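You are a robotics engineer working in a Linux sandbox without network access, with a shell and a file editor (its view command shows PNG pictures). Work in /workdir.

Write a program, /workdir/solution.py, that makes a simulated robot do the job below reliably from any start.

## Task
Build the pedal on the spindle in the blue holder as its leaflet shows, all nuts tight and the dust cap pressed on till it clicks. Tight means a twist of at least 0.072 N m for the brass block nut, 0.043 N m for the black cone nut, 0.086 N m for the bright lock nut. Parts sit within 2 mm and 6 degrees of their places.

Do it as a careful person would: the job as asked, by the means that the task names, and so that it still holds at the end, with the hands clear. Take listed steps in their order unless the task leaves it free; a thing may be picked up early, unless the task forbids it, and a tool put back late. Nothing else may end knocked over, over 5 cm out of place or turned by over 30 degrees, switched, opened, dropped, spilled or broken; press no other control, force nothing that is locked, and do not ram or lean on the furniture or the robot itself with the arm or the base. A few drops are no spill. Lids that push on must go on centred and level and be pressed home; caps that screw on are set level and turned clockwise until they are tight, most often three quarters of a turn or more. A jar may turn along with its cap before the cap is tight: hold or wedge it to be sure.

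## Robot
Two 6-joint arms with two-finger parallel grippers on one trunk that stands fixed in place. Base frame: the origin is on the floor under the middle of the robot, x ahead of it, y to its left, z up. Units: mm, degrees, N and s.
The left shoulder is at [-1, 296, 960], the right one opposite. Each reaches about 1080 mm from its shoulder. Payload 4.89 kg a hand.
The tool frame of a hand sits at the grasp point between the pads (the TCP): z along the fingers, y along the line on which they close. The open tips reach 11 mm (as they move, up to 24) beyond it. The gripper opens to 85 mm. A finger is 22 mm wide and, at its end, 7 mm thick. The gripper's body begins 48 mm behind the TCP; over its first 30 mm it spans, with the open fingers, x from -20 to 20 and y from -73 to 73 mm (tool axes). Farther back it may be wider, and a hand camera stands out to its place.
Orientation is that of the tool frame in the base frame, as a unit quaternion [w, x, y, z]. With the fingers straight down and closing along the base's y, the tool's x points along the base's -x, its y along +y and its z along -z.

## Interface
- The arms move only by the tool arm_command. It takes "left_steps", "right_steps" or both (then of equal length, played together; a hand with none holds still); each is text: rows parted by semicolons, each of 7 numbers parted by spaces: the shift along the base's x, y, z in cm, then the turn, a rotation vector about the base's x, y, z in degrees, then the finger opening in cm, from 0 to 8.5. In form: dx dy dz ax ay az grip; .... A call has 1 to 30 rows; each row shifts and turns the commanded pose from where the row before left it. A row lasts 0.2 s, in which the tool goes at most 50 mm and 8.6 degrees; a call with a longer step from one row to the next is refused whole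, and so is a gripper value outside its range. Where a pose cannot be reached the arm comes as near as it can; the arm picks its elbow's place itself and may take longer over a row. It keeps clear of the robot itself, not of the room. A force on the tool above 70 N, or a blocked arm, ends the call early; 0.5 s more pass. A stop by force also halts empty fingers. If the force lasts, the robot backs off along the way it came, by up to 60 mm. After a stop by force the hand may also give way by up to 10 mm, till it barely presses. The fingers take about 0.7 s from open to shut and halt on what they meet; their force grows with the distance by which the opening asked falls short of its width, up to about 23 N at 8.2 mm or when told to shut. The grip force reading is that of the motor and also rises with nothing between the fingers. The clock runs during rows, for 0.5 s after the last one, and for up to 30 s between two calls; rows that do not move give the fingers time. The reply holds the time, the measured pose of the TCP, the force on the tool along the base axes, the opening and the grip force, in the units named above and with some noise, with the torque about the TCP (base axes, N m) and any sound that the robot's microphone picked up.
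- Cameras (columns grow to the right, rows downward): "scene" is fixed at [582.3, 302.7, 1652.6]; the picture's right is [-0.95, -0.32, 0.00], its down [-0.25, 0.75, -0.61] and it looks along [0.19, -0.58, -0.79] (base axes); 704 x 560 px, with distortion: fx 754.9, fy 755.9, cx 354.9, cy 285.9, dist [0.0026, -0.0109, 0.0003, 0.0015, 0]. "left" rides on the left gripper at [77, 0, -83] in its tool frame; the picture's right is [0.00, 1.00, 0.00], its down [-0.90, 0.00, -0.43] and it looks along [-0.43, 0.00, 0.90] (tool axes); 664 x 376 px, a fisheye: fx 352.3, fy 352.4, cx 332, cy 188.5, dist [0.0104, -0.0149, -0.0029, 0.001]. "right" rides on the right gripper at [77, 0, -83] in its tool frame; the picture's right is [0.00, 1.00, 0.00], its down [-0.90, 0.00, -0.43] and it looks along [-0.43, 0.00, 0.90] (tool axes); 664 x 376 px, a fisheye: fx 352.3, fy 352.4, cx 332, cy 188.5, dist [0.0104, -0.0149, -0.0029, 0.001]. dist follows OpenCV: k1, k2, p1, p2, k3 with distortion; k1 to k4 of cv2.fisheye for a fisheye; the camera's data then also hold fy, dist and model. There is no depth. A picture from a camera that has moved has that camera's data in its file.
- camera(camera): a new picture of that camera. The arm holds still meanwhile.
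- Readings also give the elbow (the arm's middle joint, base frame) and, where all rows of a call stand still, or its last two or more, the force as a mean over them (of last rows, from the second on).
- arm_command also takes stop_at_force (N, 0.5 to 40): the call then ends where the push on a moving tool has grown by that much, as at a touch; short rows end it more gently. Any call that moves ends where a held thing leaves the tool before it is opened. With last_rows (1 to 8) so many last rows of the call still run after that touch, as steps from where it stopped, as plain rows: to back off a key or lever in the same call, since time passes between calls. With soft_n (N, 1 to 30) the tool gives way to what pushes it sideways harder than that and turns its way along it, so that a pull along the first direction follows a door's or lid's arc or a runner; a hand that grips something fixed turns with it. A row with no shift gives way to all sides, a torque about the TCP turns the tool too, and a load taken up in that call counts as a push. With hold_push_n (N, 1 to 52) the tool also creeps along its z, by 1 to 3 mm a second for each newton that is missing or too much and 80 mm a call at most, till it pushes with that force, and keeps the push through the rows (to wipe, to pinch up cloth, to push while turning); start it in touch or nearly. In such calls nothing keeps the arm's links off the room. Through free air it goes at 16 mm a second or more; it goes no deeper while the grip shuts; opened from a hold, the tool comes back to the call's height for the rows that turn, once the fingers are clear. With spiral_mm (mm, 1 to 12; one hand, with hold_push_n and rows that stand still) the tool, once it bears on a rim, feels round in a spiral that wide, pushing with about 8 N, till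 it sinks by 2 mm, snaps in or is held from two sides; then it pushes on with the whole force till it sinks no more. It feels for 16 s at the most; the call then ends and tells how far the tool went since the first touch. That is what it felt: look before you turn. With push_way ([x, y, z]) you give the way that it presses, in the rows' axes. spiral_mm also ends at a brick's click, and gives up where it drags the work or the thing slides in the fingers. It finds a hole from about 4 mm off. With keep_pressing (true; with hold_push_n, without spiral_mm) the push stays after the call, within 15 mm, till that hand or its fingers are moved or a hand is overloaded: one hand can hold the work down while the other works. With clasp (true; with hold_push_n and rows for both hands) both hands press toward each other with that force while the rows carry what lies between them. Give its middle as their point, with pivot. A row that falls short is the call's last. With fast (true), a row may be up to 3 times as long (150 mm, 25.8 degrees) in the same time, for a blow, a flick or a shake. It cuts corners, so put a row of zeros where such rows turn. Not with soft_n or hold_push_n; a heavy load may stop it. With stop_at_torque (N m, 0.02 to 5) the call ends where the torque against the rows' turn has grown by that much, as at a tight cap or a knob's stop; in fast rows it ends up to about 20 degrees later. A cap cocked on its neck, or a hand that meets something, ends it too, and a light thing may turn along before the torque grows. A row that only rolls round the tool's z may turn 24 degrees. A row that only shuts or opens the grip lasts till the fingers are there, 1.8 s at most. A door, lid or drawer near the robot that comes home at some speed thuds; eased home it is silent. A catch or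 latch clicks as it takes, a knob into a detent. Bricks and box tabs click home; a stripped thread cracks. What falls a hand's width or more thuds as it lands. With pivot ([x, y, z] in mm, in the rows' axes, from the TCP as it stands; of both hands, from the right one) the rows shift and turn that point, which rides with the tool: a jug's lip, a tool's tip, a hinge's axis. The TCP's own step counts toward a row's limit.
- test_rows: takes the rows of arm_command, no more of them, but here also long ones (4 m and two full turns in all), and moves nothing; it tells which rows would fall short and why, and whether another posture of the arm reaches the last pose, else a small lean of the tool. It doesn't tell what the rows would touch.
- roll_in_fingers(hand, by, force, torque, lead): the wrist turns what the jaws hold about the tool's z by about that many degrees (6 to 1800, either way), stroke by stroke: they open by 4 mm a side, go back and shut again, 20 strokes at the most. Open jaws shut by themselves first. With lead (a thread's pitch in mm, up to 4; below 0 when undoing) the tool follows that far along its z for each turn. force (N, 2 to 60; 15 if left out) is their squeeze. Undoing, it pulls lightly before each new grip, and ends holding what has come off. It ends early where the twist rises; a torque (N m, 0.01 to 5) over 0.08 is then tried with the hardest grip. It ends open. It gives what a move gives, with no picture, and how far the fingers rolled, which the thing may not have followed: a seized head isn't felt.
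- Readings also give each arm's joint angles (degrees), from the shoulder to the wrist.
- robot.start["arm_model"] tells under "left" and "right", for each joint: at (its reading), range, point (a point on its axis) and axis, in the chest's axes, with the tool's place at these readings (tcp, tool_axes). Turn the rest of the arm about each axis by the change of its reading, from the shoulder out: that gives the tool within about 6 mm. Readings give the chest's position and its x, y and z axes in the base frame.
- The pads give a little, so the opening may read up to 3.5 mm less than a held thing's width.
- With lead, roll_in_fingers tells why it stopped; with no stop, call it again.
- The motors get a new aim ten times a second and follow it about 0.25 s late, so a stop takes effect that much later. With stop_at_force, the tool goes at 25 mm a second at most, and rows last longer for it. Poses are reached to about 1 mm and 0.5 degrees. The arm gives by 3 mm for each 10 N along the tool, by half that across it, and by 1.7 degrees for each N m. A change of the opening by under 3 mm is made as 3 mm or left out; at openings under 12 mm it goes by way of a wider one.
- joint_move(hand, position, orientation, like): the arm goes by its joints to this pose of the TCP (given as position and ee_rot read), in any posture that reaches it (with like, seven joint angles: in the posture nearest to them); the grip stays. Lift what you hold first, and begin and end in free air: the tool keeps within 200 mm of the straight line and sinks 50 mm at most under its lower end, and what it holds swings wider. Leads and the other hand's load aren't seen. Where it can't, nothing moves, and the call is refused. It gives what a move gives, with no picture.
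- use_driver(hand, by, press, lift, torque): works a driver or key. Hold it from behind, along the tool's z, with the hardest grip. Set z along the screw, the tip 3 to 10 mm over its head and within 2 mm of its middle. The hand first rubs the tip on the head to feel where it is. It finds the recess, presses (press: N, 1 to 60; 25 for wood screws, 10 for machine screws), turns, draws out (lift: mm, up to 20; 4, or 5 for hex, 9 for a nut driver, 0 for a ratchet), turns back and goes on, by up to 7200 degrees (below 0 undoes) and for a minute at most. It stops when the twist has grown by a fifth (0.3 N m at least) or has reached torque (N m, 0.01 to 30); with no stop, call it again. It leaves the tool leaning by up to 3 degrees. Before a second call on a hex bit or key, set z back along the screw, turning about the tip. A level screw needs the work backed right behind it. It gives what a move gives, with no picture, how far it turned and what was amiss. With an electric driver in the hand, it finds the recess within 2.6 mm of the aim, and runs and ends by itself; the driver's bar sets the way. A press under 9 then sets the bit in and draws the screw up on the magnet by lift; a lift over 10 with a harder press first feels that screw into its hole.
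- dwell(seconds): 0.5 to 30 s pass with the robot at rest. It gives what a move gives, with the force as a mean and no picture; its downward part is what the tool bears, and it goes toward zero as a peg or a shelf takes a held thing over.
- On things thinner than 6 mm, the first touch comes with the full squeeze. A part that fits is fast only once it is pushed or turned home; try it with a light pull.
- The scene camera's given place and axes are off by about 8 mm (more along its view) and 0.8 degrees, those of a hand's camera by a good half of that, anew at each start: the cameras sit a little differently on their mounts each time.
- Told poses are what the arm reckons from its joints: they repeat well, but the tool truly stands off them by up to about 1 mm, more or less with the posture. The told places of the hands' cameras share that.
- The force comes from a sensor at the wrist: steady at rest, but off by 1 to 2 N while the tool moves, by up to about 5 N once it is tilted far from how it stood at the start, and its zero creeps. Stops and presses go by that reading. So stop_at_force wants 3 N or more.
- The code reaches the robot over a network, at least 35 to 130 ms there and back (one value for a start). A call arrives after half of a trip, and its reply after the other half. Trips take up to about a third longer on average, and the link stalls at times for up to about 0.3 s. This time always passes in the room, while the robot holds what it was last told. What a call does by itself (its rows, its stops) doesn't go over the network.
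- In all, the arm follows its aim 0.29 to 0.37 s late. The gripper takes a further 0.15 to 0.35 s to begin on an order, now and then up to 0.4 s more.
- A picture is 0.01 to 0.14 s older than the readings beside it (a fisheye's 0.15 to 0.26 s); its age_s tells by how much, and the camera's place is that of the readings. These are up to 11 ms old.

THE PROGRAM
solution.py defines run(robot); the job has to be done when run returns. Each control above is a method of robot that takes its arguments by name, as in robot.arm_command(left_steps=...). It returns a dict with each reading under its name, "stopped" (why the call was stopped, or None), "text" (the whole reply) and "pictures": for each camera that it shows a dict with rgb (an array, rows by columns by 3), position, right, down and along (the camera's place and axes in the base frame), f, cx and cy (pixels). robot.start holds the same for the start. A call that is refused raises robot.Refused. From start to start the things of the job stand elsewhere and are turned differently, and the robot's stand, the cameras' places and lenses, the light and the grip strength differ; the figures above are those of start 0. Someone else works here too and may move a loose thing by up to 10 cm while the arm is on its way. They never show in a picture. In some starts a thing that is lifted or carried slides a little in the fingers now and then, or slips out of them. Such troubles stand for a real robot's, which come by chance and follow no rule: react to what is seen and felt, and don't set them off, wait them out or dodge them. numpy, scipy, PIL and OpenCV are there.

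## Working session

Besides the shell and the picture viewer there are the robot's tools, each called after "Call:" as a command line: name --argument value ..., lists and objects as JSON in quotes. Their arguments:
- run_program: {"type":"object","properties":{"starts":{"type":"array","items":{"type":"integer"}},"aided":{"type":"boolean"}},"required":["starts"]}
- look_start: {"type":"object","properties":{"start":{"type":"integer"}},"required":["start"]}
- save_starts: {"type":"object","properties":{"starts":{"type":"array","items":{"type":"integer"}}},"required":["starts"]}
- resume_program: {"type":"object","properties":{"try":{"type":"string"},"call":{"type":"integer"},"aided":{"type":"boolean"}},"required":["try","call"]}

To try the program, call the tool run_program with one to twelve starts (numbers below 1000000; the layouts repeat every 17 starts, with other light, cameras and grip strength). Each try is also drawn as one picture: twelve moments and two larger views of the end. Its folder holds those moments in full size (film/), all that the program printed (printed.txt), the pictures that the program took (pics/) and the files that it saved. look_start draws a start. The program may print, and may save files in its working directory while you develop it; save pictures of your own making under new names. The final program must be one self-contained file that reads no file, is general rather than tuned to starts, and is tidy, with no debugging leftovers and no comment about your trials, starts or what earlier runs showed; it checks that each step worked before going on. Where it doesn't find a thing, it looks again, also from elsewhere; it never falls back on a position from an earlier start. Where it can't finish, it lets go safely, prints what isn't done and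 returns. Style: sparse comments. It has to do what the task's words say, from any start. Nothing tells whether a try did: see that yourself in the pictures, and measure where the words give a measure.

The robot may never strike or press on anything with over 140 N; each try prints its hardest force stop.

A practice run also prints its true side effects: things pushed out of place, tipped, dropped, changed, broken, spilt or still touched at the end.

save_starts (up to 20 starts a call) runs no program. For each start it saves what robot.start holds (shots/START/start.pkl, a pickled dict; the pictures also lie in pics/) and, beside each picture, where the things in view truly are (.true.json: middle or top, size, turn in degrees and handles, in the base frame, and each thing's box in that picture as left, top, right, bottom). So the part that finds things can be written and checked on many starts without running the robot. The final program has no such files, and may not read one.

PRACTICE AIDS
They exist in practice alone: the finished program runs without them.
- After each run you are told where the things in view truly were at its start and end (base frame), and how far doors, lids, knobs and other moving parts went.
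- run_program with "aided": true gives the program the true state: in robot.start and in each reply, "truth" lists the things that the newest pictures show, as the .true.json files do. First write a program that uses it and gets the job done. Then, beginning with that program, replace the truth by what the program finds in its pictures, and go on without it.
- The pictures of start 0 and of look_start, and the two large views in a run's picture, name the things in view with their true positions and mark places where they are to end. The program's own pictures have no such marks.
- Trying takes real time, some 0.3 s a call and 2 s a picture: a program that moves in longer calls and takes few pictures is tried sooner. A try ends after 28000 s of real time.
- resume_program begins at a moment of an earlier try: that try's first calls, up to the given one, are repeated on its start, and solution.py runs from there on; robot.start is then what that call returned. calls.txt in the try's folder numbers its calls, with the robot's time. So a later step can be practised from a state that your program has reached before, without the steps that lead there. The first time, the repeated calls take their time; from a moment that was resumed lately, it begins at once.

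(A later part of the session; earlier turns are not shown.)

```bash
cd /workdir/dev; cat p90_look.py
```

```text
# ---------------------------------------------------------------- moving and looking

OVERVIEWS = [[(450, -250, 0, 10), (600, -330, 0, 5), (620, -170, -40, 5)],
             [(400, -100, 0, 10), (520, -380, 20, 10), (680, -250, 0, 15)]]
SURVEY = [(-290, 220, 0, -10), (-290, 60, 0, -10), (-290, -90, 0, -10), (-150, -90, 0, -10), (-150, 60, 0, -10),
          (-150, 220, 0, -10), (-30, 200, 0, 5), (-20, 60, 0, 0), (-20, -90, 0, 0), (70, -90, 0, 5), (70, 60, 0, 10),
          (70, 200, 0, 20), (20, 130, 90, 0), (-140, 130, 90, 0), (-140, 60, -90, 0), (40, 60, -90, 0),
          (20, -100, -90, 5), (-140, -100, -90, 5)]


class Worker:
    """The right arm with its camera, in the world that it has seen."""

    def __init__(self, robot):
        self.robot, self.arm = robot, Arm(robot, 'right')
        self.world = World(self.arm.kin)
        self.told_mount = self.mount = inv(self.arm.T) @ View(robot.start['pictures']['right'], 85).told
        self.cast = np.zeros(3, np.float32)
        self.held = self.hold = self.grasp = None
        self.first_pictures = []

    def look(self):
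        self.arm.rows(np.zeros(3))
        return self.view_of(self.robot.camera(camera='right')['pictures']['right'], self.arm.width)

    def view_of(self, picture, opening):
        return View(picture, opening, self.cast).mount(self.told_mount, self.mount)

    def look_from(self, T):
        if self.arm.line(T):
            raise Failed('the arm was stopped while looking round')
        return self.look()

    def survey_views(self, variant=0):
        """Pictures of the whole bench; each variant takes them from other places."""
        site, views = self.world.site, []
        self.arm.fingers(85)
        for ahead, left, yaw, pitch in SURVEY:
            T = site @ pose([ahead - 35 * variant, left + 25 * variant, 220], hand_rot(yaw + (-40, 0, 40)[(variant + 1) % 3], pitch))
            T[0, 3] = max(T[0, 3], 400)
            if self.world.table is None:
                views.append(self.look_from(T))
            elif self.route(T):
                self.travel(T)
                views.append(self.look())
        return views

    def survey(self):
        """Finds the holder, calibrates the camera and maps the bench."""
        world, views = self.world, []
        Arm(self.robot, 'left').line(pose([430, 330, 1150], DOWN))
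        for places in OVERVIEWS:
            views += [self.look_from(pose([x, y, 1120], hand_rot(yaw, pitch))) for x, y, yaw, pitch in places]
            table = find_table_height(views)
            self.cast = self.cast + colour_cast(views, table)
            for view in views:
                view.cast = self.cast
            guesses = find_holder(views, table)
            if guesses:
                break
        for guess in guesses:
            world.site = guess @ pose(R=rz(-90))
            near = self.survey_views() + [self.look_from(world.site @ pose([0, 0, 185], hand_rot(yaw))) for yaw in (-90, 0, 90)]
            views += near
            self.mount = calibrate(views, self.told_mount)
            for view in views:
                view.mount(self.told_mount, self.mount)
            holder, score = fit(HOLDER, guess, nearest_views(views, guess[:3, 3], 8), upright_freedom(8, 8, 4), 4, rounds=3)
            if score > 0.4:
                break
        else:
            raise Failed('the blue holder was not found')
        holder = self.feel_height(holder)
        for view in views:
            view.mount(self.told_mount, self.mount)
        world.holder, world.site, world.table = holder, holder @ pose(R=rz(-90)), holder[2, 3]
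        world.fixed.append((HOLDER, holder))
        for side in (-1, 1):
            edge = find_wall(views, world.site, side)
            if edge is not None:
                inward = -side * world.site[:3, 1]
                world.walls.append((inward, inward @ world.site[:3, 3] - edge))
        world.leaflets = find_leaflets(views, world.site)
        boards = find_boards(views, world.site) or find_boards(views + self.survey_views(1), world.site)
        if not boards:
            raise Failed('the boards with the parts were not found')
        for stands, parts, T in boards:
            world.boards.append(T)
            world.fixed += [(BOARD, T), (stands, T)]
            world.parts += [Part(name, shape, T @ at) for name, shape, at in parts]
        world.parts += [Part('frame', FRAME, None), Part('tread block', BLOCK, None), Part('tread block', BLOCK, None),
                        Part('dust cap', CAP, None)]
        self.find_missing(near)
        if any(part.T is None for part in world.parts):
            self.find_missing(near + self.survey_views(1))
        self.first_pictures = [view.picture for view in views[:3] + near]

    def revisit(self):
        """The survey's pictures taken anew, with what has changed in them apart from the parts whose places are known."""
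        world, views = self.world, []
        stands = [(stands, T) for (stands, _), T in zip(BOARDS, world.boards)]
        known = np.vstack([place(T, shape.skin) for shape, T in stands + [(p.shape, p.T) for p in world.parts if p.T is not None]])
        self.arm.fingers(85)
        for picture in self.first_pictures:
            old = self.view_of(picture, 85)
            if self.route(old.tool):
                self.travel(old.tool)
                views.append(self.look().compare(old, world.table + 8, known))
        return views

    def feel_height(self, holder):
        """Touches the spindle's tip, and corrects the heights of the holder and the camera by that."""
        arm = self.arm
        arm.fingers(0)
        tip = holder @ pose([0, 0, SPINDLE_TOP + pad_tip(0)], hand_rot(0))
        arm.line(shifted(tip, 8 * Z), step=8)
        touched = arm.line(shifted(tip, -5 * Z), step=0.8, stop_at_force=3)
        error = arm.p[2] - tip[2, 3]
        print('  touch', bool(touched), round(holder[2, 3], 1), round(error, 1), arm.force)  #dbg
        arm.shift(40 * Z, step=14)
        if not touched or abs(error) > 3:
            return holder
        self.mount = pose(-error * Z) @ self.mount
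        return shifted(holder, error * Z)

    def find_missing(self, views, least=0.41):
        """Searches the views for the frame, blocks or cap whose place isn't known."""
        world, compared = self.world, np.ndim(views[0].changed) > 0
        low, high = world.site[:3, 3] + [-390, -310, 0], world.site[:3, 3] + ([360, 440, 106] if compared else [260, 330, 106])
        behind = np.vstack([world.leaflets + d * world.site[:3, 0] for d in range(0, 120, 4)])
        for shape, cue, surround, guess in ((BLOCK, grey_cue, 21, block_guesses), (CAP, grey_cue, 21, cap_guesses),
                                            (FRAME, thin_cue, 9, frame_guesses)):
            missing = [part for part in world.parts if part.T is None and part.shape is shape and part is not self.held]
            if not missing:
                continue
            volume = Volume(views, cue, surround, low, high)
            if not compared:
                volume.erase(behind[behind[:, 2] < high[2]], 2)
            for known, T in world.solids():
                if known in (BLOCK, CAP):
                    volume.erase(place(T, known.skin), 3)
            volume.erase(world.points())
            fits = [best_fit(shape, guesses, views, 3, 4) for guesses in guess(volume, len(missing) + 3)]
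            print('  missing', missing[0].name, [(place(T, shape.middle).round().tolist(), round(score, 2)) for T, score in fits])  #dbg
            found = distinct([T for T, score in sorted(fits, key=lambda f: -f[1]) if score > least], shape.middle, 15, len(missing))
            for part, T in zip(missing, found):
                part.T, part.doubtful = T @ end_for_end(shape) if shape is BLOCK and T[2, 2] < 0 else T, True

    def load(self):
        return None if self.held is None else (self.held.shape, self.hold)

    def route(self, goal):
        """A clear way to goal: straight if it is short or high, else up, across and down, or by way of the free front."""
        world, start, opening = self.world, self.arm.T, max(self.arm.grip, self.arm.width)
        P, load = world.points([self.held]), self.load()
        need = min(7.0, *[world.clearance(T, opening, P, load) - 0.7 for T in (start, goal)])
        if world.clearance(goal, opening, P, load) < 0.7 or world.room(goal) < 0:
            return None
        lifted = lambda T, z: shifted(T, Z * max(z - T[2, 3], 0))
        routes = [[start, goal]] * int(norm((goal - start)[:2, 3]) < 130)
        for z in world.table + np.array([135, 175, 210, 250, 290]):
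            routes.append([start, lifted(start, z), lifted(goal, z), goal])
        for z in world.table + np.array([130, 190, 240, 290]):
            for yaw in (0, 90, -90):
                front = world.site @ pose([-130, 60, max(z - world.table, 190)], hand_rot(yaw))
                for inward in (0, 50):
                    ends = [shifted(lifted(T, z), -inward * world.site[:3, 0]) for T in (start, goal)]
                    routes.append([start, ends[0], front, ends[1], goal])
        for stops in routes:
            fine = np.concatenate([world.kin.path(a, b, 8, 3) for a, b in zip(stops, stops[1:])])
            inner = np.minimum(norm(fine[:, :3, 3] - start[:3, 3]), norm(fine[:, :3, 3] - goal[:3, 3])) > 25
            if (world.room(fine).min() > min(0, world.room(start) - 1) and world.clearance(fine, opening, P, load, need) >= need
                    and world.clearance(fine[inner], opening, P, load, need) >= min(need + 3, 7)):
                return stops
        return None

    def travel(self, goal):
        stops = self.route(goal)
        if stops is None:
            raise Failed('there is no clear way for the arm')
        legs = [self.world.kin.path(a, b, 25) for a, b in zip(stops, stops[1:])]
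        legs = [np.concatenate([leg[1:], leg[-1:]]) for leg in legs if not np.allclose(leg[0], leg[-1], atol=0.02)]
        if legs and self.arm.follow(np.concatenate([self.arm.T[None]] + legs)[:-1]):
            raise Failed('the arm was stopped on its way')
        if norm(self.arm.p - goal[:3, 3]) > 5:
            raise Failed('the arm fell short of its goal')

    def viewpoints(self, point, first):
        """Clear tool poses from which the camera sees a point, with the way that each looks."""
        world = self.world
        P = world.points([self.held])
        P = P[norm(P - point) < 400]
        for steep, reach in ((55, 150), (40, 175), (70, 200), (40, 220), (55, 240), (25, 240)):
            for yaw in sorted(range(-180, 180, 30), key=lambda yaw: abs(wrap(yaw - first)) + abs(yaw) / 2):
                T = pose(R=hand_rot(yaw, 72 - steep))
                T[:3, 3] = point - reach * (rz(yaw) @ turn(Y * steep) @ X) - T[:3, :3] @ self.mount[:3, 3]
                if world.room(T) > 5 and world.clearance(T, 60, P) >= 10:
                    yield yaw, T

    def views_of(self, point, count, first=None, part=None):
        """Pictures of a point from different sides, where no other thing than part hides it."""
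        self.arm.fingers(60)
        views, taken = [], []
        others = [(shape, inv(T)) for shape, T in self.world.solids([part])
                  if part and not part.fitted and shape.size[2] > 30 and shape.distance(place(inv(T), point)) > 1]
        for yaw, T in self.viewpoints(point, bearing(-self.arm.T[:3, 0]) if first is None else first):
            eye = place(T, self.mount[:3, 3])
            if (all(abs(wrap(yaw - other)) >= 60 for other in taken)
                    and not any(shape.hides(place(back, [point]), place(back, eye))[0] for shape, back in others) and self.route(T)):
                self.travel(T)
                views.append(self.look())
                taken.append(yaw)
                if len(views) == count:
                    break
        if not views:
            raise Failed('there is no place to look from')
        return views

    def measure(self, part, views):
        """The pose near its last one that suits a loose part best in close views, and how well."""
        world, shape = self.world, part.shape
        others = [(s, T) for s, T in world.solids([part]) if s.size[2] > 30 and norm(T[:3, 3] - part.middle) < 150]
        starts = [part.T] + [part.T @ end_for_end(shape)] * (shape in (CAP, LOWER_CUP, UPPER_CUP))
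        fits = [fit(shape, T, views, any_freedom(shape, T, 2.5, 3), fineness(shape), others=others) for T in starts]
        if max(shape.size) < 30 and max(score for _, score in fits) < 0.6:
            starts = [pose(part.middle, R) @ pose(-shape.middle) for R in resting_turns(shape) + tipped_turns(shape)]
            fits.append(best_fit(shape, starts, views, 3, 7, others))
        T, score = max(fits, key=lambda found: found[1])
        if shape in REVERSIBLE and T[2, 2] < 0:
            T = T @ end_for_end(shape)
        if shape in ROUND and abs(T[2, 2]) < 0.97:
            T = T @ pose(R=rz(bearing(T[2, :2])))
        if T[2, 2] > 0.97:
            bases = [world.support(T[:3, 3])] + [part.T[2, 3]] * int(part.T[2, 2] > 0.99999)
            base = min(bases, key=lambda z: abs(z - T[2, 3]))
            level = pose([*place(T, shape.middle)[:2], base], swing(T[:3, 2], Z) @ T[:3, :3])
            level, level_score = fit(shape, level, views, upright_freedom(1, 0, 2 * (shape not in ROUND)), fineness(shape), others=others)
            if level_score > score - 0.05:
                T, score = level, level_score
        print('  inspect', part.name, place(T, shape.middle), place(T, shape.middle) - part.middle, 'tilt', angle_between(T[:3, 2], Z).round(1), [round(f[1], 2) for f in fits], round(score, 2))  #dbg
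        for view in views: show('inspect', view, [(shape, T)])  #dbg
        return T, score

    def inspect(self, part, least=0.36):
        """Measures a loose part's pose from close by; tells whether it is there."""
        count = 2 if part.shape in (BLOCK, BARREL) or part.shape in TALL and part.T[2, 2] > 0.99 else 3
        T, score = self.measure(part, self.views_of(part.middle, count, part=part))
        if score > least:
            part.T, part.doubtful = T, False
        return score > least

    def locate(self, part):
        """Makes sure where a loose part is: from close by where it was last, else by searching the bench."""
        world, last = self.world, part.T
        if last is not None and self.inspect(part, 0.36 if part.shape in TALL else 0.42):
            return
        for attempt in range(3):
            part.T = None
            views = self.revisit() if attempt < 2 or part.shape not in (FRAME, BLOCK, CAP) else self.survey_views(1) + self.survey_views(2)
            for other in world.parts:
                if other.T is not None and not other.fitted and other.shape in (FRAME, BLOCK, CAP):
                    if best_fit(other.shape, [other.T], views, 1.5, 2)[1] < 0.3:
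                        other.T = None
            self.find_missing(views, 0.41 - 0.04 * attempt)
            if part.shape in (FRAME, BLOCK, CAP):
                guesses = [] if part.T is None else [part.T]
            else:
                found = [(match, *best_fit(part.shape, poses, views, 2, 3)) for match, poses in dropped_guesses(part.shape, views, world, 5)]
                print('  dropped', [(round(match, 2), place(T, part.shape.middle).round().tolist(), round(score, 2)) for match, T, score in found])  #dbg
                guesses = [T for match, T, score in sorted(found, key=lambda f: -f[0] - f[2]) if match + score > 0.55 - 0.12 * attempt][:3]
            for part.T in guesses + [last] * (last is not None):
                if self.inspect(part, 0.34 - 0.03 * attempt):
                    return
        part.T = None
        raise Lost('the %s was not found' % part.name)
```

```bash
cd /workdir/dev; cat p91_hand.py
```

```text
# ---------------------------------------------------------------- taking hold

# Width between the pads, height of the hold on the part, and how far a pad reaches below that height.
RING_HOLDS = {SEAL: (22, 2, 4), CAGE: (16.4, 1.8, 4), LOWER_CUP: (22, 0.9, 4), UPPER_CUP: (22, 10.1, 4),
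              WASHER: (15.8, 1, 4), BRASS_NUT: (11, 5.5, 4.8), CONE_NUT: (13, 6.5, 4.8), LOCK_NUT: (12, 4.5, 4.2)}
PINCH_LEANS = (0, -10, 10, -22, 22, -35, 35, -48, 48, -60, 60, -72, 72)


class Grasp:
    """A way to hold a part: the tool's pose G in the part's frame. A shallow one is made by feeling for the ground."""

    def __init__(self, G, width, cost, shallow=False):
        self.G, self.width, self.cost, self.shallow = G, width, cost, shallow
        self.pitch = np.degrees(np.arctan2(-G[2, 0], -G[2, 2]))


def level_grasp(width, height, depth, yaw, lean, cost=0.0, shallow=False):
    """A hold on an upright part at height, with the pads' lowest corner depth below that."""
    slant = np.radians(abs(lean))
    inset = min(depth / (2 * np.sin(slant) + 1e-6), 11)
    back = min((depth - inset * np.sin(slant)) / np.cos(slant), 25)
    G = pose(height * Z, hand_rot(yaw, lean)) @ pose([np.sign(lean) * (inset - 11), 0, back - pad_tip(width)])
    return Grasp(G, width, cost, shallow)


@functools.cache
def upright_grasps(shape):
    if shape in RING_HOLDS:
        width, height, depth = RING_HOLDS[shape]
        leans = ((-35, 0), (-28, 2), (-43, 2), (-52, 5), (-18, 6), (0, 8), (-62, 9), (-70, 10))
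        yaws = range(0, 360, 60 if shape in NUTS else 15)
        reach = min(depth, height - 0.9) if shape in NUTS else depth
        found = [level_grasp(width, height, reach, yaw, lean, cost) for yaw in yaws for lean, cost in leans]
        if shape in NUTS:
            found += [level_grasp(width, height - 1.5, depth + 1.2, yaw, lean, cost - 0.5) for yaw in yaws for lean, cost in leans]
        elif shape is not UPPER_CUP:
            found += [level_grasp(width, 1.8, 0.8, yaw, lean, 12 - lean / 6, True) for yaw in yaws for lean in (0, -10, -18, -26, -38)]
        return found
    leans = (0, -15, 15, -30, 30, -45, -60)
    if shape is PLATE:
        return ([level_grasp(27.8, 1.3, 4.2, yaw, lean, abs(lean + 30) / 10) for yaw in (0, 180) for lean in leans[:6]]
                + [level_grasp(27.8, 2, 1, yaw, lean, 10 + abs(lean) / 6, True) for yaw in (0, 180) for lean in (0, -12, 12, -30)])
    sides, heights, depth = {
        BARREL: ([(16, yaw) for yaw in range(0, 360, 15)], (72, 50), 14),
        CAP: ([(25.8, yaw) for yaw in range(0, 360, 15)], (14, 11), 9),
        FRAME: ([(57.6, 90), (57.6, 270)], (70, 60, 45, 30), 9),
        BLOCK: ([(24.6, 0), (21.6, 90), (24.6, 180), (21.6, 270)], (58, 66, 41), 12)}[shape]
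    return [level_grasp(width, height, depth, yaw, lean, abs(lean + 10 * (shape is BARREL)) / 10 + abs(height - heights[0]) / 15)
            for (width, yaw), height, lean in itertools.product(sides, heights, leans)]


def pinch_lines(shape):
    """Where a part can be pinched: the width there, the point between the pads, the line's direction and a cost."""
    def across(width, heights, yaws=range(0, 180, 15), cost=0.0, at=0 * X):
        return [(width, at + z * Z, rz(yaw) @ Y, cost + number / 2) for number, z in enumerate(heights) for yaw in yaws]

    ends = [(shape.size[2], shape.middle, Z, 1.5)]
    if shape in NUTS:
        flats, heights = RING_HOLDS[shape][0], (shape.middle[2], shape.size[2] - 1.5)
        return across(flats, heights, (0, 60, 120)) + across(flats * 1.15, heights, (30, 90, 150), 1) + ends
    if shape in (LOWER_CUP, UPPER_CUP):
        return ends + [line for width, z, cost in ((22, 0.9, 0), (18.8, 5, 0.5), (11.8, 9.8, 1))
                       for line in across(width, [z if shape is LOWER_CUP else 11 - z], cost=cost)]
    if shape is FRAME:
        return (across(57.6, (60, 45, 70, 33, 24), [90]) + [(2.6, np.array([x, y, 3.7]), Z, 3) for x, y in ((0, 12), (0, -12), (16, 6), (-16, 6), (16, -6), (-16, -6))]
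                + [line for x in (-BOLT, BOLT) for line in across(5.6, (30, 50, 70), (0, 90), 5, x * X)])
    if shape is PLATE:
        return across(27.8, [2], [0]) + across(72, [2], [90], 3) + across(20, [2], [0], 2, BOLT * X) + across(20, [2], [0], 2, -BOLT * X)
    if shape is BLOCK:
        return ends + [line for width, yaw in ((24.6, 0), (21.6, 90)) for edge in (0, 6, -6)
                       for line in across(width, (58, 68, 41, 25, 13), [yaw], abs(edge) / 2, rz(yaw) @ X * edge)]
    heights = {BARREL: (70, 55, 40, 25, 10), CAP: (15, 10, 5)}.get(shape, [max(shape.middle[2], 1.6)])
    return across(shape.size[0], heights) + ends


def pinches(shape, T, floor):
    """Grasps for a part in any pose T, with the pads as deep as the floor under it allows."""
    found, back, rim = [], inv(T), place(T, shape.rim)
    for width, point, line, cost in pinch_lines(shape):
        point, line, tip = place(T, point), T[:3, :3] @ line, pad_tip(width)
        ledges = (abs((rim - point) @ line) > width / 2 + 1) & (rim[:, 2] < point[2]) & (norm(np.cross(rim - point, line)) < 12)
        ground = rim[ledges, 2].max(initial=floor)
        for y, lean in itertools.product((line, -line), PINCH_LEANS) if abs(line[2]) < 0.5 else ():
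            R = hand_rot(bearing(y) - 90, lean)
            R = swing(R[:, 1], y) @ R
            for aside in (0, -5, 5, -8.5, 8.5):
                most = (point[2] - ground - 1 - 11 * abs(R[2, 0]) - aside * R[2, 0] - abs(y[2]) * (width / 2 + 7)) / -R[2, 2]
                for depth in [min(most, 9)] * int(most > 0.5) + [2.5] * int(most > 5):
                    G = back @ pose(point, R) @ pose([-aside, 0, depth - tip])
                    q = place(inv(G), shape.rim)
                    if not ((abs(q[:, 0]) < 12) & (q[:, 2] < tip + 0.5) & (abs(q[:, 1]) > width / 2 + 1)).any():
                        found.append(Grasp(G, width, cost + 4 / (depth + 0.5) + aside ** 2 / 30 + abs(lean) / 40, most < 2 and ground == floor))
    return found


def tilt_of(shape, down):
    tilt = angle_between(down, -Z)
    return np.minimum(tilt, 180 - tilt) if shape in REVERSIBLE else tilt


@functools.cache
def release_poses():
    return np.array([pose(R=hand_rot(0, lean)) for lean in range(-72, 73)])


def release(shape, hold, width):
    """How best to put a held part down so that it ends up upright: cost, its pose when let go and once settled."""
    hands, boxes = release_poses(), hand_boxes(width + 7)
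    poses = hands @ hold
    downs = -poses[:, 2, :3]
    rests = shape.settled(downs)
    lowest = lambda T, P: (T[:, 2, :3] @ P.T).min(1) + T[:, 2, 3]
    part, pads, body = lowest(poses, shape.rim), lowest(hands, corners(boxes[:2])), lowest(hands, corners(boxes[2:]))
    drop, topple, tilt = np.maximum(part - pads, 0), angle_between(downs, rests), tilt_of(shape, rests)
    unsure = ndimage.maximum_filter1d(tilt, 21) - ndimage.minimum_filter1d(tilt, 21) > 20
    cost = tilt / 6 + topple / 15 + drop / 2.5 + abs(np.arange(-72, 73)) / 60
    cost[(body < np.minimum(part, pads) + 2) | (topple > 45) | (drop > 10)] = np.inf
    cost[((tilt < 45) & ((topple > 2) | (drop > 2)) if max(shape.size) > 75 else unsure)] = np.inf
    k = np.argmin(cost)
    there = shifted(poses[k], -place(poses[k], shape.middle) * [1, 1, 0] - min(part[k], pads[k]) * Z)
    return cost[k], there, resting(shape, swing(poses[k, :3, :3] @ rests[k], -Z) @ poses[k, :3, :3])


def stretch(T, way, length, step=6.0):
    return np.array([shifted(T, way * d) for d in np.linspace(0, length, int(np.ceil(length / step)) + 1)])


def hand_yaw(T):
    return bearing(np.cross(T[:3, 1], Z))


class Handler(Worker):
    def way_in(self, part, grasp, others):
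        """How to come at a part with a grasp, clear of the other things' points: (cost, opening, way out), or None."""
        world, T = self.world, part.T @ grasp.G
        if T[2, 2] > -0.28 or abs(T[2, 1]) > 0.5 or world.clearance(T, grasp.width + 4, others) < 0.3 or world.room(T) < 0:
            return None
        everything = np.vstack([others, place(part.T, part.shape.skin).astype(np.float32)])
        for gap, extra in ((5, 0), (3, 1), (2, 3)):
            opening = min(grasp.width + 2 * gap, 85)
            for way in (Z, -T[:3, 2]):
                path = stretch(T, way, 45)
                least = world.clearance(path, opening, everything, floor=0.8)
                if least >= 0.8:
                    out = stretch(shifted(T, 4 * Z), way, 56)
                    if min(world.room(path).min(), world.room(out).min()) >= 0 and world.clearance(out, grasp.width, others, floor=0.8) >= 0.8:
                        return extra + max(0, 2.5 - least) + max(0, 20 - world.room(T)) / 10 + 5 * abs(T[2, 1]), opening, way
        return None

    def choose(self, part, options, onward):
        """Of the options (cost, the part's pose, grasp), the best that can take the part and for which onward has a plan."""
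        best, known, start = None, {}, part.T
        others = self.world.points([part])
        others = others[norm(others - part.middle) < 340]
        for cost, part.T, grasp in sorted(options, key=lambda option: option[0]):
            if cost == np.inf or best and cost + min(plan[0] for plan in known.values() if plan) >= best[0]:
                break
            key = tuple((rz(-hand_yaw(grasp.G) * (part.shape in ROUND + NUTS)) @ grasp.G[:3]).round(1).flat)
            way = self.way_in(part, grasp, others) if known.get(key, True) else None
            if way and key not in known:
                known[key] = onward(inv(grasp.G), grasp.width)
            if way and known[key]:
                cost += way[0] + known[key][0] + abs(wrap(hand_yaw(part.T @ grasp.G) - 90)) / 120
                if best is None or cost < best[0]:
                    best = cost, part.T, grasp, way[1], way[2]
        part.T = best[1] if best else start
        print('  choose', part.name, len(options), best and (round(best[0], 1), best[2].width, 'pitch', round(best[2].pitch), 'on pad', (place(inv(best[2].G), part.shape.middle) - Z * pad_tip(best[2].width)).round(1), round(hand_yaw(part.T @ best[2].G)), best[3], best[4]))  #dbg
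        return best and best[2:]

    def way_to_use(self, part, onward):
        """A grasp with which a part can go straight to its place."""
        shape = part.shape
        if part.T[2, 2] > 0.99:
            return self.choose(part, [(grasp.cost, part.T, grasp) for grasp in upright_grasps(shape)], onward)
        ends = [part.T, part.T @ end_for_end(shape)][:(shape in TALL) * (1 + (shape in REVERSIBLE))]
        return self.choose(part, [(grasp.cost + abs(grasp.pitch) / 10, T, grasp) for T in ends for grasp in pinches(shape, T, self.floor_under(part))
                                  if abs(grasp.G[2, 1]) < 0.01 and -73 < grasp.pitch < 33 and grasp.width > 10], onward)

    def way_to_shift(self, part):
        """A grasp with which a part can be put on the free table, as nearly upright as may be."""
        grasps = pinches(part.shape, part.T, self.floor_under(part)) + upright_grasps(part.shape) * int(part.T[2, 2] > 0.99)
        options = [(grasp.cost + release(part.shape, inv(grasp.G), grasp.width)[0], part.T, grasp) for grasp in grasps]
        return self.choose(part, options, lambda hold, width: self.way_to_rest(part, hold, width))

    def way_to_drag(self, part):
        """How to draw a hemmed-in part into the open with the shut fingertips on its top: the hand's pose, way in and shift."""
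        world, skin, P = self.world, place(part.T, part.shape.skin), self.world.points([part])
        P = P[norm(P - part.middle) < 340]
        low, high = skin[:, 2].min(), skin[:, 2].max()
        obstacles, ways = cKDTree(P[P[:, 2] > low + 1]), []
        for heading in range(0, 360, 30) if high - low < 30 else ():
            way = world.site[:3, :3] @ rz(heading) @ X
            gaps = [obstacles.query(skin + d * way)[0].min() for d in range(0, 41, 4)]
            if min(gaps) > min(gaps[0], 2) - 0.7 and gaps[-1] > gaps[0]:
                ways.append((gaps[-1], way))
        for _, way in sorted(ways, key=lambda found: -found[0]):
            tops = skin[skin[:, 2] > high - 0.8]
            tops = [T[:3, 3] for T in distinct(map(pose, tops[np.argsort(norm(tops - part.middle - 2 * way))]), 0 * Z, 2.5, 12)]
            for top, lean, yaw in itertools.product(tops, (0, -25, 25, -42, 42, -52, -61), (0, 30, -30, 60, -60, 90, -90, 180)):
                T = pose(top, hand_rot(bearing(way) + yaw + 180 * (lean > 0), lean)) @ pose([-11 * np.sign(lean), 0, -pad_tip(0)])
                for back in (Z, -T[:3, 2]):
                    path = np.concatenate([stretch(T, back, 40), stretch(T, way, 40), stretch(shifted(T, 40 * way), Z, 30)])
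                    if world.room(path).min() >= 0 and world.clearance(path, 0, P, floor=0.8) >= 0.8:
                        return T, back, 40 * way
        return None

    def drag(self, part, T, way, shift):
        arm, part.doubtful = self.arm, True
        arm.fingers(0)
        self.travel(shifted(T, 40 * way))
        self.close_in(shifted(T, 3 * Z), way, 37)
        touched = arm.shift(-6 * Z, step=0.8, stop_at_force=3)
        print('  drag', part.name, bool(touched), arm.p - T[:3, 3], shift, angle_between(T[:3, 2], -Z))  #dbg
        if touched and abs(arm.p[2] - T[2, 3]) < 2.5:
            arm.shift(shift, step=3, hold_push_n=4, push_way=[0, 0, -1])
            part.T = shifted(part.T, shift)
            part.T = shifted(part.T, Z * (self.floor_under(part) - place(part.T, part.shape.rim)[:, 2].min()))
            way = Z
        arm.shift(30 * way, step=10)

    def floor_under(self, part):
        return self.world.support(place(part.T, part.shape.rim)).min()

    def close_in(self, T, way, distance, force=6):
        """Comes to T against way from distance away, in shorter and shorter legs that trim the sideways error."""
        for left in [d for d in (9, 2.5) if d < distance - 2] + [0]:
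            if self.arm.line(shifted(T, way * left), step=5 if left > 5 else 1.3, stop_at_force=force):
                return False
        return True

    def grips(self):
        return self.arm.width > self.arm.grip + 2.5

    def check_grip(self):
        if not self.grips():
            raise Slipped('the %s has left the fingers' % self.held.name)

    def pick(self, part, grasp, opening, way):
        arm, shape = self.arm, part.shape
        checked, part.doubtful = part.checked, True
        arm.fingers(opening)
        self.travel(shifted(part.T @ grasp.G, way * 45))
        view = self.look()
        T, score = fit(shape, part.T, [view], upright_freedom(1.5, 0, 2 * (shape not in ROUND)), fineness(shape))
        print('  pre', part.name, T[:3, 3] - part.T[:3, 3], round(score, 2))  #dbg
        show('pre ' + part.name, view, [(shape, T)])  #dbg
        if score > 0.3 and norm(T[:3, 3] - part.T[:3, 3]) < (2 if checked else 4):
            part.T = T
        elif not checked or score < 0.2:
            raise Failed('the %s is not seen where it was' % part.name)
        goal = part.T @ grasp.G
        if not self.close_in(goal, way, 45) and norm(arm.p - goal[:3, 3]) > 2:
            arm.shift(30 * way, step=10)
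            raise Failed('the hand met something on its way to the ' + part.name)
        if grasp.shallow:
            arm.fingers(grasp.width + 4)
            arm.shift(-3 * Z, step=0.5, stop_at_force=3)
        self.hold = inv(arm.T) @ part.T
        arm.fingers(max(grasp.width - 9, 0))
        arm.feel()
        print('  width', arm.width, grasp.width, arm.p - goal[:3, 3], arm.force)  #dbg
        if abs(arm.width - grasp.width) > 2.6:
            arm.fingers(opening)
            arm.shift(45 * way, step=10)
            raise Failed('the fingers did not get the ' + part.name)
        point = place(grasp.G, [0, 0, pad_tip(grasp.width)])
        R = swing(self.hold[:3, :3] @ grasp.G[:3, 1], Y) @ self.hold[:3, :3]
        self.hold = pose(place(self.hold, point) * [1, 0, 1] - R @ point, R)
        self.held, self.grasp = part, grasp
        if arm.shift(4 * Z + 6 * way, step=3, stop_at_force=20) or arm.shift(50 * way, step=12):
            self.check_grip()
            raise Failed('the %s is caught' % part.name)
        self.check_grip()

    def measure_hold(self, view):
        """Finds how the held part lies between the fingers, which may have let it slide."""
        self.check_grip()
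        shape, side = self.held.shape, view.tool[:3, 1]
        P, ahead = view.tool @ self.hold, unit(np.cross(side, Z))
        long = shape in TALL + (PLATE,)
        near = freedom([0.6 * side, 1.2 * ahead] + [0.8 * Z] * (shape is BLOCK), [1.2 * side] * long + [Z] * (shape is PLATE))
        wide = freedom([0.6 * side, 3 * ahead] + [3 * Z] * (shape in TALL), [5 * side] + [4 * Z] * (shape is PLATE))
        Q, score = fit(shape, P, [view], near, fineness(shape))
        slid, slid_score = fit(shape, P, [view], wide, fineness(shape), rounds=3, tries=60)
        axes = np.array([ahead, side, Z]).T  #dbg
        print('  inhand', *[x for A, s in ((Q, score), (slid, slid_score)) for x in ((place(A, shape.middle) - place(P, shape.middle)) @ axes, (turn_of(A[:3, :3] @ P[:3, :3].T) @ axes)[1:].round(1), round(s, 2))])  #dbg
        sunk = (place(P, shape.middle) - place(slid, shape.middle))[2]
        margin = 0.1 if shape is not FRAME else 0.05 if sunk < 1.2 else 0
        if slid_score > max(score + margin, 0.4):
            Q = slid
        elif long and score < 0.3:
            guesses = [view.tool @ pose(R=turn(a * Y)) @ inv(view.tool) @ shifted(P, -d * Z)
                       for a in range(-60, 61, 10) for d in range(-10, 31, 10)]
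            swung, _ = max((fit(shape, T, [view], wide, 3.5, rounds=1, tries=12) for T in guesses), key=lambda found: found[1])
            swung, score = fit(shape, swung, [view], wide / 2, fineness(shape))
            print('  swung', (place(swung, shape.middle) - place(P, shape.middle)) @ axes, turn_of(swung[:3, :3] @ P[:3, :3].T) @ axes, round(score, 2))  #dbg
            if score > 0.42:
                self.hold = inv(view.tool) @ swung
                raise Failed('the %s has shifted in the fingers' % self.held.name)
        self.hold = inv(view.tool) @ Q
        return Q

    def let_go(self, T):
        self.arm.fingers(self.grasp.width + 7)
        self.held.T, self.held = T, None

    def way_to_rest(self, part, hold, width):
        """Where on the free table a part held so can be put down: (cost, its poses when let go and once settled), or None."""
        world = self.world
        cost, there, rest = release(part.shape, hold, width)
        hand, P = there @ inv(hold), world.points([part])
        upright = tilt_of(part.shape, -rest[2, :3]) < 20
        heading = 90 - hand_yaw(hand) if upright else 90 - bearing(rest[:, 2])
        for number, spot in enumerate(world.free_spots(part) if cost < np.inf else ()):
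            for yaw in heading + np.array([0, -90, 180, 90] if upright else [0, 45, -45, 90, 180, -90]):
                at = pose(spot, rz(yaw))
                T = shifted(at @ hand, Z)
                if world.room(stretch(T, Z, 60)).min() > 10 and world.clearance(stretch(T, -T[:3, 2], 40), width + 7, P, floor=0.5) >= 0.5:
                    return number / 10, at @ there, at @ rest
        return None

    def set_down(self):
        """Puts the held part on a free spot, upright if it can, where it can be taken afresh."""
        arm, part, meant = self.arm, self.held, inv(self.grasp.G)
        slide = self.grasp.G @ self.hold
        slid = norm(turn_of(slide[:3, :3])) > 3 or norm(place(slide, part.shape.middle) - part.shape.middle) > 3
        plan = self.way_to_rest(part, self.hold if slid else meant, self.grasp.width)
        if plan is None:
            raise Failed('there is no spot to put the %s down' % part.name)
        self.travel(shifted(plan[1], 28 * Z) @ inv(self.hold))
        self.measure_hold(self.look())
        arm.line(shifted(plan[1], 14 * Z) @ inv(self.hold), step=4, stop_at_force=3)
        arm.line(shifted(plan[1], -9 * Z) @ inv(self.hold), step=1.2, stop_at_force=3)
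        print('  set', (arm.T @ self.hold)[:3, 3] - plan[1][:3, 3], 'tilt', angle_between(plan[1][:3, 2], Z).round(), angle_between(plan[2][:3, 2], Z).round())  #dbg
        self.check_grip()
        if (arm.T @ self.hold)[2, 3] > plan[1][2, 3] + 10 and len(self.world.bad_spots) < 3:
            self.world.bad_spots.append(place(plan[1], part.shape.middle))
            raise Failed('the %s did not get down to the table' % part.name)
        self.let_go(plan[2])
        arm.shift(-40 * arm.T[:3, 2], step=10)
        part.doubtful = True

    def fetch(self, part, onward=None):
        """Takes a part with a hold for which onward has a plan, after putting it right on the table if need be.

        Without onward it only gets the part to stand upright."""
        for _ in range(7):
            if self.held:
                self.set_down()
            part.checked = part.T is None or part.doubtful
            if part.checked:
                self.locate(part)
            if onward is None and part.T[2, 2] > 0.97:
                return None
            plan = onward and self.way_to_use(part, onward)
            if plan:
                return self.pick(part, *plan)
            plan = self.way_to_shift(part)
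            if plan:
                self.pick(part, *plan)
                continue
            plan = onward and self.way_to_drag(part)
            if not plan:
                part.doubtful = True
                break
            self.drag(part, *plan)
        raise Failed('the %s cannot be reached' % part.name)

    def withdraw(self):
        """After a mishap: takes note of a lost part and raises the hand clear of the work."""
        arm, world = self.arm, self.world
        arm.feel()
        if self.held and not self.grips():
            self.held.T, self.held = None, None
        lowest = arm.p[2] - 25 if self.held is None else place(arm.T @ self.hold, self.held.shape.skin)[:, 2].min()
        rise = world.table + SPINDLE_TOP + 12 - lowest
        if rise > 0:
            path = stretch(arm.T, Z, rise)
            ways = [T for T, room in zip(path, np.minimum.accumulate(world.room(path))) if room > -5] or [arm.T]
            if arm.line(ways[-1], step=5, stop_at_force=15) and not self.held:
                arm.shift(-30 * arm.T[:3, 2], step=5, stop_at_force=15)
        if self.held and not self.grips():
            self.held.T, self.held = None, None
```

```bash
cd /workdir/dev; sed -n 1,300p p92_job.py
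```

```text
# ---------------------------------------------------------------- building

class Step:
    """A part's place: its height over the holder's underside, or on a bolt (0 for both) over the frame's."""

    def __init__(self, name, height, bolt=None, probe=None, twist=None):
        self.name, self.height, self.bolt, self.twist = name, height, bolt, twist
        self.probe = probe  # finger opening and height at which the fingertips meet the seated ring


PITCH, THREAD, PLATE_HEIGHT = 1.0, 6.0, 86.9
STEPS = [Step('dust seal', 29.4), Step('ball cage', 33.2, probe=(12.2, 36.8)),
         Step('lower cup', 33.3, probe=(15.5, 39.4)), Step('frame', 33.6), Step('barrel', 39.6),
         Step('tread block', 5, bolt=1), Step('tread block', 5, bolt=-1), Step('end plate', PLATE_HEIGHT, bolt=0),
         Step('brass nut', 89.6, bolt=1, twist=0.072), Step('brass nut', 89.6, bolt=-1, twist=0.072),
         Step('upper cup', 114.8, probe=(15.5, 125.8)), Step('ball cage', 121.4, probe=(12.2, 125.8)),
         Step('cone nut', 126.2, twist=0.043), Step('washer', 135.2, probe=(12.2, 137.3)),
         Step('lock nut', 137.1, twist=0.086), Step('dust cap', 126)]
SEARCH = [0.8 * ring * (rz(360 * k / count) @ X) for ring, count in ((1, 6), (2, 10), (3, 14)) for k in range(count)]


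class Builder(Handler):
    def part(self, name, fitted=False):
        return next(p for p in self.world.parts if p.name == name and p.fitted == fitted)

    def pedal(self, skip=()):
        return [(p.shape, p.T) for p in self.world.parts if p.fitted and p not in skip] + [(SPINDLE, self.world.holder)]

    def target(self, step):
        """Where a step's part comes to rest on its rod, and the rod's tip: its shape, pose and height."""
        if step.bolt is None:
            base, tip = self.world.holder, SPINDLE_TIP
        elif step.twist:
            base, tip = self.part('end plate', True).T @ pose(-PLATE_HEIGHT * Z), BOLT_TIPS[step.bolt]
        else:
            base, tip = self.part('frame', True).T, BOLT_TIPS[step.bolt]
        seat = base @ pose([BOLT * (step.bolt or 0), 0, step.height + THREAD * bool(step.twist)])
        return seat, tip, base, base[2, 3] + tip.bounds[1, 2]

    def way_down(self, part, hold, width, seat, top):
        """How to bring a held part down a rod from height top: (cost, the part's pose at its seat, drop left), or None."""
        world, options = self.world, []
        P = world.points([part])
        P = P[norm(P - seat[:3, 3]) < 330]
        above = world.table + SPINDLE_TOP + 10 - seat[2, 3]
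        for spin in range(0, 360, 15) if part.shape in ROUND + NUTS else (0, 180):
            T = seat @ pose(R=rz(spin)) @ inv(hold)
            room = world.room(np.array([T, shifted(T, Z * (above + 10)), self.sighting(T, above), shifted(T, -40 * T[:3, 2])])).min()
            if room >= 0:
                options.append((abs(wrap(hand_yaw(T) - 90)) / 90 + max(0, 20 - room) / 10, spin, T))
        most = 0 if part.shape in NUTS + (CAP,) else min(13, max(top - seat[2, 3] - 3, 0))
        best = None
        for cost, spin, T in sorted(options, key=lambda option: option[0]):
            if best and cost > best[0]:
                break
            drop = np.inf
            for rise in np.r_[np.arange(above, 13, -6), 13, 11, 9:-1:-1]:
                if min(world.clearance(shifted(T, Z * rise), w, P) for w in (width, width + 7)) < 1:
                    break
                drop = rise
            if drop <= most and (best is None or cost + drop / 4 < best[0]):
                if world.clearance(stretch(shifted(T, Z * drop), -T[:3, 2], 40), width + 7, P, floor=1) >= 1:
                    best = cost + drop / 4, pose(R=rz(spin)), drop
        return best

    @staticmethod
    def sighting(T, rise, aside=28):
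        """The hand above T and to one side, so that its camera sees the rod beside the held part."""
        return shifted(T, rise * Z + aside * unit(np.cross(T[:3, 1], Z)))

    def sight(self, step, spin):
        """Looks at the held part and the rod's tip in one picture; returns the part's seat as seen from there."""
        world, shape, looks = self.world, self.held.shape, 0
        for aside in (28, 42, -30, 56, -44, 20):
            seat, tip, base, _ = self.target(step)
            T = self.sighting(seat @ spin @ inv(self.hold), world.table + SPINDLE_TOP + 10 - seat[2, 3], aside)
            around = place(inv(T @ self.hold) @ base, rings(3.5, [0]) + tip.solids[0].bounds.mean(0))
            hidden = shape.hides(around, place(inv(self.hold), self.mount[:3, 3])).any() and shape is not PLATE
            if (hidden and (looks or aside != 20)) or not self.route(T):
                continue
            self.travel(T)
            view, looks = self.look(), looks + 1
            held = [(shape, self.measure_hold(view))]
            if shape is BRASS_NUT:
                plate = self.part('end plate', True)
                T, score = fit(PLATE, plate.T, [view], upright_freedom(1, 0, 2.5), 1.1, others=held + self.pedal([plate]))
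                print('  plate', (T - plate.T)[:2, 3], bearing(T[:, 0]).round(1), round(score, 2))  #dbg
                plate.T = T if score > 0.5 else plate.T
                seat, tip, base, _ = self.target(step)
            ways = upright_freedom(0.9 if looks == 1 else 1.3, 0, 1.0 * (shape is PLATE))
            T, score = fit(tip, base, [view], ways, 0.5, rounds=1, others=held + self.pedal())
            off = norm((T @ inv(base) @ seat - seat)[:3, 3])
            print('  rod', aside, (T @ inv(base) @ seat - seat)[:2, 3], round(score, 2))  #dbg
            show('hand', view, held + [(tip, T)], place(held[0][1], shape.middle * .6) - aside * .36 * np.cross(view.tool[:3, 1], Z), 110 if shape in TALL or shape is PLATE else 75)  #dbg
            if score > 0.42 + 0.06 * off and off < 3.5:
                return T @ inv(base) @ seat @ spin
            if looks == 3:
                break
        if not looks:
            raise Failed('there is no clear way to the spindle')
        return seat @ spin

    def lower(self, seat, top, drop, taps):
        """Brings the held part down its rod, tapping round where it catches; returns how far above its seat it ends."""
        arm, world, shape = self.arm, self.world, self.held.shape
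        end, slack = seat[2, 3] + drop, arm.force
        catches = [top, end + 3] + [world.table + SHOULDER] * (shape in (CAGE, LOWER_CUP, UPPER_CUP)) + [top - 19.5] * (shape is BLOCK)
        at = lambda z, d=0: shifted(seat, Z * (z - seat[2, 3]) + d) @ inv(self.hold)
        height = lambda: (arm.T @ self.hold)[2, 3]
        on_shank = lambda: shape is BLOCK and height() < top - 24

        def descend(to, d=0, force=3.5):
            heights = [height()]
            while heights[-1] > to:
                slow = any(-3.5 < heights[-1] - z < 6 for z in catches)
                heights.append(max(heights[-1] - (1.2 if slow else 4), to))
            stopped = arm.follow(np.array([arm.T] + [at(z, d) for z in heights[1:] or heights]), stop_at_force=force)
            self.check_grip()
            return not stopped

        clear = world.table + SPINDLE_TOP + 10
        if height() < clear - 4:
            arm.shift(Z * (clear - height()), step=10)
        arm.line(at(clear))
        if top - end < 6:
            # A nut goes on only a little way, so the rod's tip is first felt with its rim.
            aside = 2.5 * arm.T[:3, 1]
            if not (descend(top + 5, aside) and descend(top - 2, aside)) and height() > top - 1.5:
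                print('  rim', round(height() - top, 1))  #dbg
                self.hold = inv(arm.T) @ shifted(arm.T @ self.hold, Z * (top - height()))
            arm.line(at(top + 4, aside))
            arm.line(at(top + 3))
        for to in (top + 7, top + 2.5, end - 2):
            if to < height() and not descend(to):
                break
        for _ in range(4):
            print('  lower', (height() - world.table).round(1), 'end', round(end - world.table, 1), (arm.p - at(height())[:3, 3])[:2], arm.force)  #dbg
            first = stuck = height()
            if stuck < end + 1.4 or on_shank():
                break
            on_tip = stuck > top - (10 if shape is BLOCK else 3)
            lift = 1.8 if shape is BLOCK and not on_tip else 2.8
            slides_home = shape in RINGS and abs(stuck - world.table - SHOULDER) > 3
            for number, d in enumerate([0 * X] + SEARCH[:taps if on_tip else 0 if slides_home else 16]):
                arm.line(at(stuck + lift, d))
                if shape in NUTS and arm.force[2] < slack[2] - 4:
                    return 0.0
                if number and not on_tip and (arm.force - slack) @ unit(d) < -3.5:
                    continue
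                descend(max(stuck - 3.5, end - 2), d)
                if height() < max(stuck - 2.4, end + 1.3):
                    print('   found', number, d[:2], round(height() - stuck, 1))  #dbg
                    seat = shifted(seat, d)
                    break
                stuck = np.clip(height(), stuck, first + 1)
            else:
                arm.line(at(stuck + lift))
                descend(end - 2)
                break
            if height() > end + 1.3:
                descend(end - 2)
        if on_shank() and height() > end + 1.4:
            # Lifting a block that binds would unseat the frame; it slides home once it is let go.
            descend(end + 1, force=8)
            print('   bound', (height() - world.table).round(1), arm.force, arm.moment)  #dbg
            return 0.0
        return height() - seat[2, 3]

    def put_on(self, part, step, attempt):
        """Brings a part onto its rod and lets it go there."""
        arm = self.arm
        seat, _, _, top = self.target(step)
        onward = lambda hold, width: self.way_down(part, hold, width, seat, top)
        if self.held and attempt % 3 == 2:
            self.set_down()
        if not self.held:
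            self.fetch(part, onward)
        plan = onward(self.hold, self.grasp.width)
        if plan is None:
            self.set_down()
            raise Failed('the %s lay badly in the fingers' % part.name)
        seat, drop = self.sight(step, plan[1]), plan[2]
        arm.clicked = False
        try:
            left = self.lower(seat, top, drop, 30 if attempt else 16)
        except Slipped:
            left = 0.0
        if left > drop + 1.5 and (seat[2, 3] + left > top - 12 or part.shape not in RINGS):
            raise Failed('the %s did not go down its rod' % part.name)
        if part.shape is CAP and self.grips():
            arm.rows(np.zeros((6, 3)), hold_push_n=8, push_way=[0, 0, -1])
        self.let_go(pose([*(arm.T @ self.hold)[:2, 3], seat[2, 3]], seat[:3, :3]) if step.twist else seat)
        part.fitted = True
        if not step.probe:
            arm.shift(-40 * arm.T[:3, 2], step=12)

    def seat_seal(self, seal):
        """Looks whether the seal lies flat round the hub, and nudges it in if it hangs on its edge; False if it isn't there."""
        sides = [30, -120]
        hanging = [pose(seal.middle + rz(a) @ [1.3, 0, 2.2], turn(12 * rz(a) @ Y)) @ pose(-SEAL.middle) for a in range(0, 360, 60)]
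        for _ in range(6):
            views = self.views_of(seal.middle, 2, sides[0])
            fits = [fit(SEAL, T, views, any_freedom(SEAL, T, 0.8, 4), fineness(SEAL), others=self.pedal([seal])) for T in [seal.T] + hanging]
            T, score = max(fits, key=lambda found: found[1])
            high, tilt = (place(T, SEAL.middle) - seal.middle)[2], angle_between(T[:3, 2], Z)
            print('  seal', place(T, SEAL.middle) - seal.middle, tilt.round(1), bearing(T[:, 2]).round(), round(score, 2))  #dbg
            for view in views: show('seal', view, [(SEAL, T)])  #dbg
            if score < 0.4 or high < -2:
                sides.pop(0)
                if not sides:
                    return False
            elif tilt < 5 or high < 0.6:
                return True
            else:
                self.nudge_seal(seal, unit(T[:3, 2] * [1, 1, 0]))
        print('The dust seal may not lie flat')
        return True

    def nudge_seal(self, seal, low):
        """Pushes the seal from its low side with one pad until it meets the hub."""
        arm, world, P = self.arm, self.world, self.world.points([seal])
        arm.fingers(32)
        for skew, side, lean in itertools.product((0, 20, -20, 40, -40), (90, -90), (-35, -45)):
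            T = pose(seal.T[:3, 3]) @ level_grasp(32, 4, 2.5, bearing(low) + side + skew, lean).G
            path = np.concatenate([stretch(T, Z, 20), stretch(T, -T[:3, 2], 40)])
            if world.room(path).min() >= 5 and world.clearance(path, 32, P, floor=1) >= 1 and self.route(shifted(T, 20 * Z)):
                self.travel(shifted(T, 20 * Z))
                if self.close_in(T, Z, 20, 3):
                    arm.shift(-6.5 * np.sign(low @ T[:3, 1]) * T[:3, 1], step=0.8, stop_at_force=3)
                    print('  nudge', skew, lean, round(hand_yaw(T)), arm.p - T[:3, 3], arm.force)  #dbg
                    arm.line(shifted(T, 2 * Z))
                arm.shift(-40 * arm.T[:3, 2], step=12)
                return

    def press_home(self, part, opening, top):
        """Feels with the fingertips astride the spindle how high a ring lies, and rubs it in if it hangs; False if it isn't there."""
        arm, there = self.arm, False
        if norm((arm.p - part.middle)[:2]) > 25 or self.grasp not in upright_grasps(part.shape):
            self.grasp = min(upright_grasps(part.shape), key=lambda grasp: grasp.cost + abs(wrap(hand_yaw(grasp.G) - 90)))
            arm.fingers(self.grasp.width + 7)
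            self.travel(shifted(pose(part.T[:3, 3]) @ self.grasp.G, 20 * Z))
        else:
            arm.shift(Z * (part.shape.size[2] + 7), step=6)
        seated = pose(self.world.holder[:3, 3]) @ level_grasp(opening, top, 0, hand_yaw(arm.T), self.grasp.pitch).G
        arm.line(shifted(seated, Z * max(arm.p[2] - seated[2, 3], 7)), step=6)
        arm.fingers(opening)
        arm.line(shifted(seated, Z * min(arm.p[2] - seated[2, 3], 12)), step=3, stop_at_force=3)
        for radius in (0.9, 1.3, 1.6, 1.3, None):
            arm.line(shifted(seated, -4 * Z), step=1.2, stop_at_force=3)
            high = arm.p[2] - seated[2, 3]
            there |= high > -1.6 or arm.width > opening + 1.5
            print('  probe', part.name, round(high, 1), arm.force, arm.width)  #dbg
            if high < 1.7 or radius is None:
                break
            ring = [shifted(seated, Z * (high - 0.8) + radius * (rz(a) @ X)) for a in range(0, 720, 45)]
            arm.follow(np.array([arm.T] + ring + [shifted(seated, Z * (high + 2.5))]))
        arm.shift(6 * Z, step=6)
        arm.fingers(self.grasp.width + 7)
        arm.shift(-40 * arm.T[:3, 2], step=12)
        if high >= 1.7:
            print('The %s lies %.1f mm high' % (part.name, high))
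        return there

    def seen_in_place(self, part):
        """Looks at the pedal from two sides, and from two more if in doubt, for whether a part is in its place."""
        ways = upright_freedom(0.8, 1.2, 2 * (part.shape not in ROUND))
        for first in (30, -120):
            views = self.views_of(part.middle + 20 * Z * (part.shape in TALL), 2, first)
            T, score = fit(part.shape, part.T, views, ways, fineness(part.shape), others=self.pedal([part]))
            print('  seat', part.name, T[:3, 3] - part.T[:3, 3], wrap(bearing(T[:, 0]) - bearing(part.T[:, 0])).round(1), round(score, 2))  #dbg
            for view in views: show('seat', view, [(part.shape, T)])  #dbg
            if score > 0.3 and norm((T - part.T)[:3, 3]) < 3:
                if part.shape is FRAME:
                    part.T = pose([*self.world.holder[:2, 3], part.T[2, 3]], T[:3, :3])
                return True
        return False

    def reach_nut(self, nut, look):
        """Brings the upright hand astride a nut's flats, with the wrist wound back for a long turn."""
        arm, world = self.arm, self.world
        flats, P = RING_HOLDS[nut.shape][0], world.points([nut])
        P = P[norm(P - nut.middle) < 120]
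        level = max(nut.shape.size[2] - 5, 1.5) + pad_tip(flats)
        hand = lambda yaw, rise=0: pose(nut.T[:3, 3] + Z * (level + rise), hand_rot(yaw))
        clear = lambda poses: world.clearance(np.array(poses), flats + 7, P, floor=1.2) >= 1.2
        first = arm.kin.solve(hand(0))[0][0] + 168
        yaws = first - (first - bearing(nut.T[:, 0])) % 60 - np.array([0, 60, 120])
        yaw = next((yaw for yaw in yaws if clear([hand(yaw)])), yaws[0])
        rise = next((r for r in (0, 9, 18, 27) if (r > 10 or not look) and clear([hand(a, r) for a in range(0, 180, 15)])), 36)
        if norm((arm.p - nut.middle)[:2]) > 4 or arm.T[2, 2] > -0.999:
            arm.fingers(flats + 7)
            self.travel(hand(yaw, rise))
        else:
            if rise:
                arm.shift(Z * (hand(0, rise)[2, 3] - arm.p[2]), step=12)
            arm.spin(yaw - arm.joints[0] + arm.joints[-1])
        if look:
            view = self.look()
            ways = freedom([0.8 * view.tool[:3, 1], 0.8 * view.tool[:3, 0] if nut.shape is BRASS_NUT else Z], [4 * Z])
            T, score = max((fit(nut.shape, nut.T @ pose(R=rz(a)), [view], ways, 1.0, others=self.pedal([nut])) for a in (0, 20, -20)),
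```

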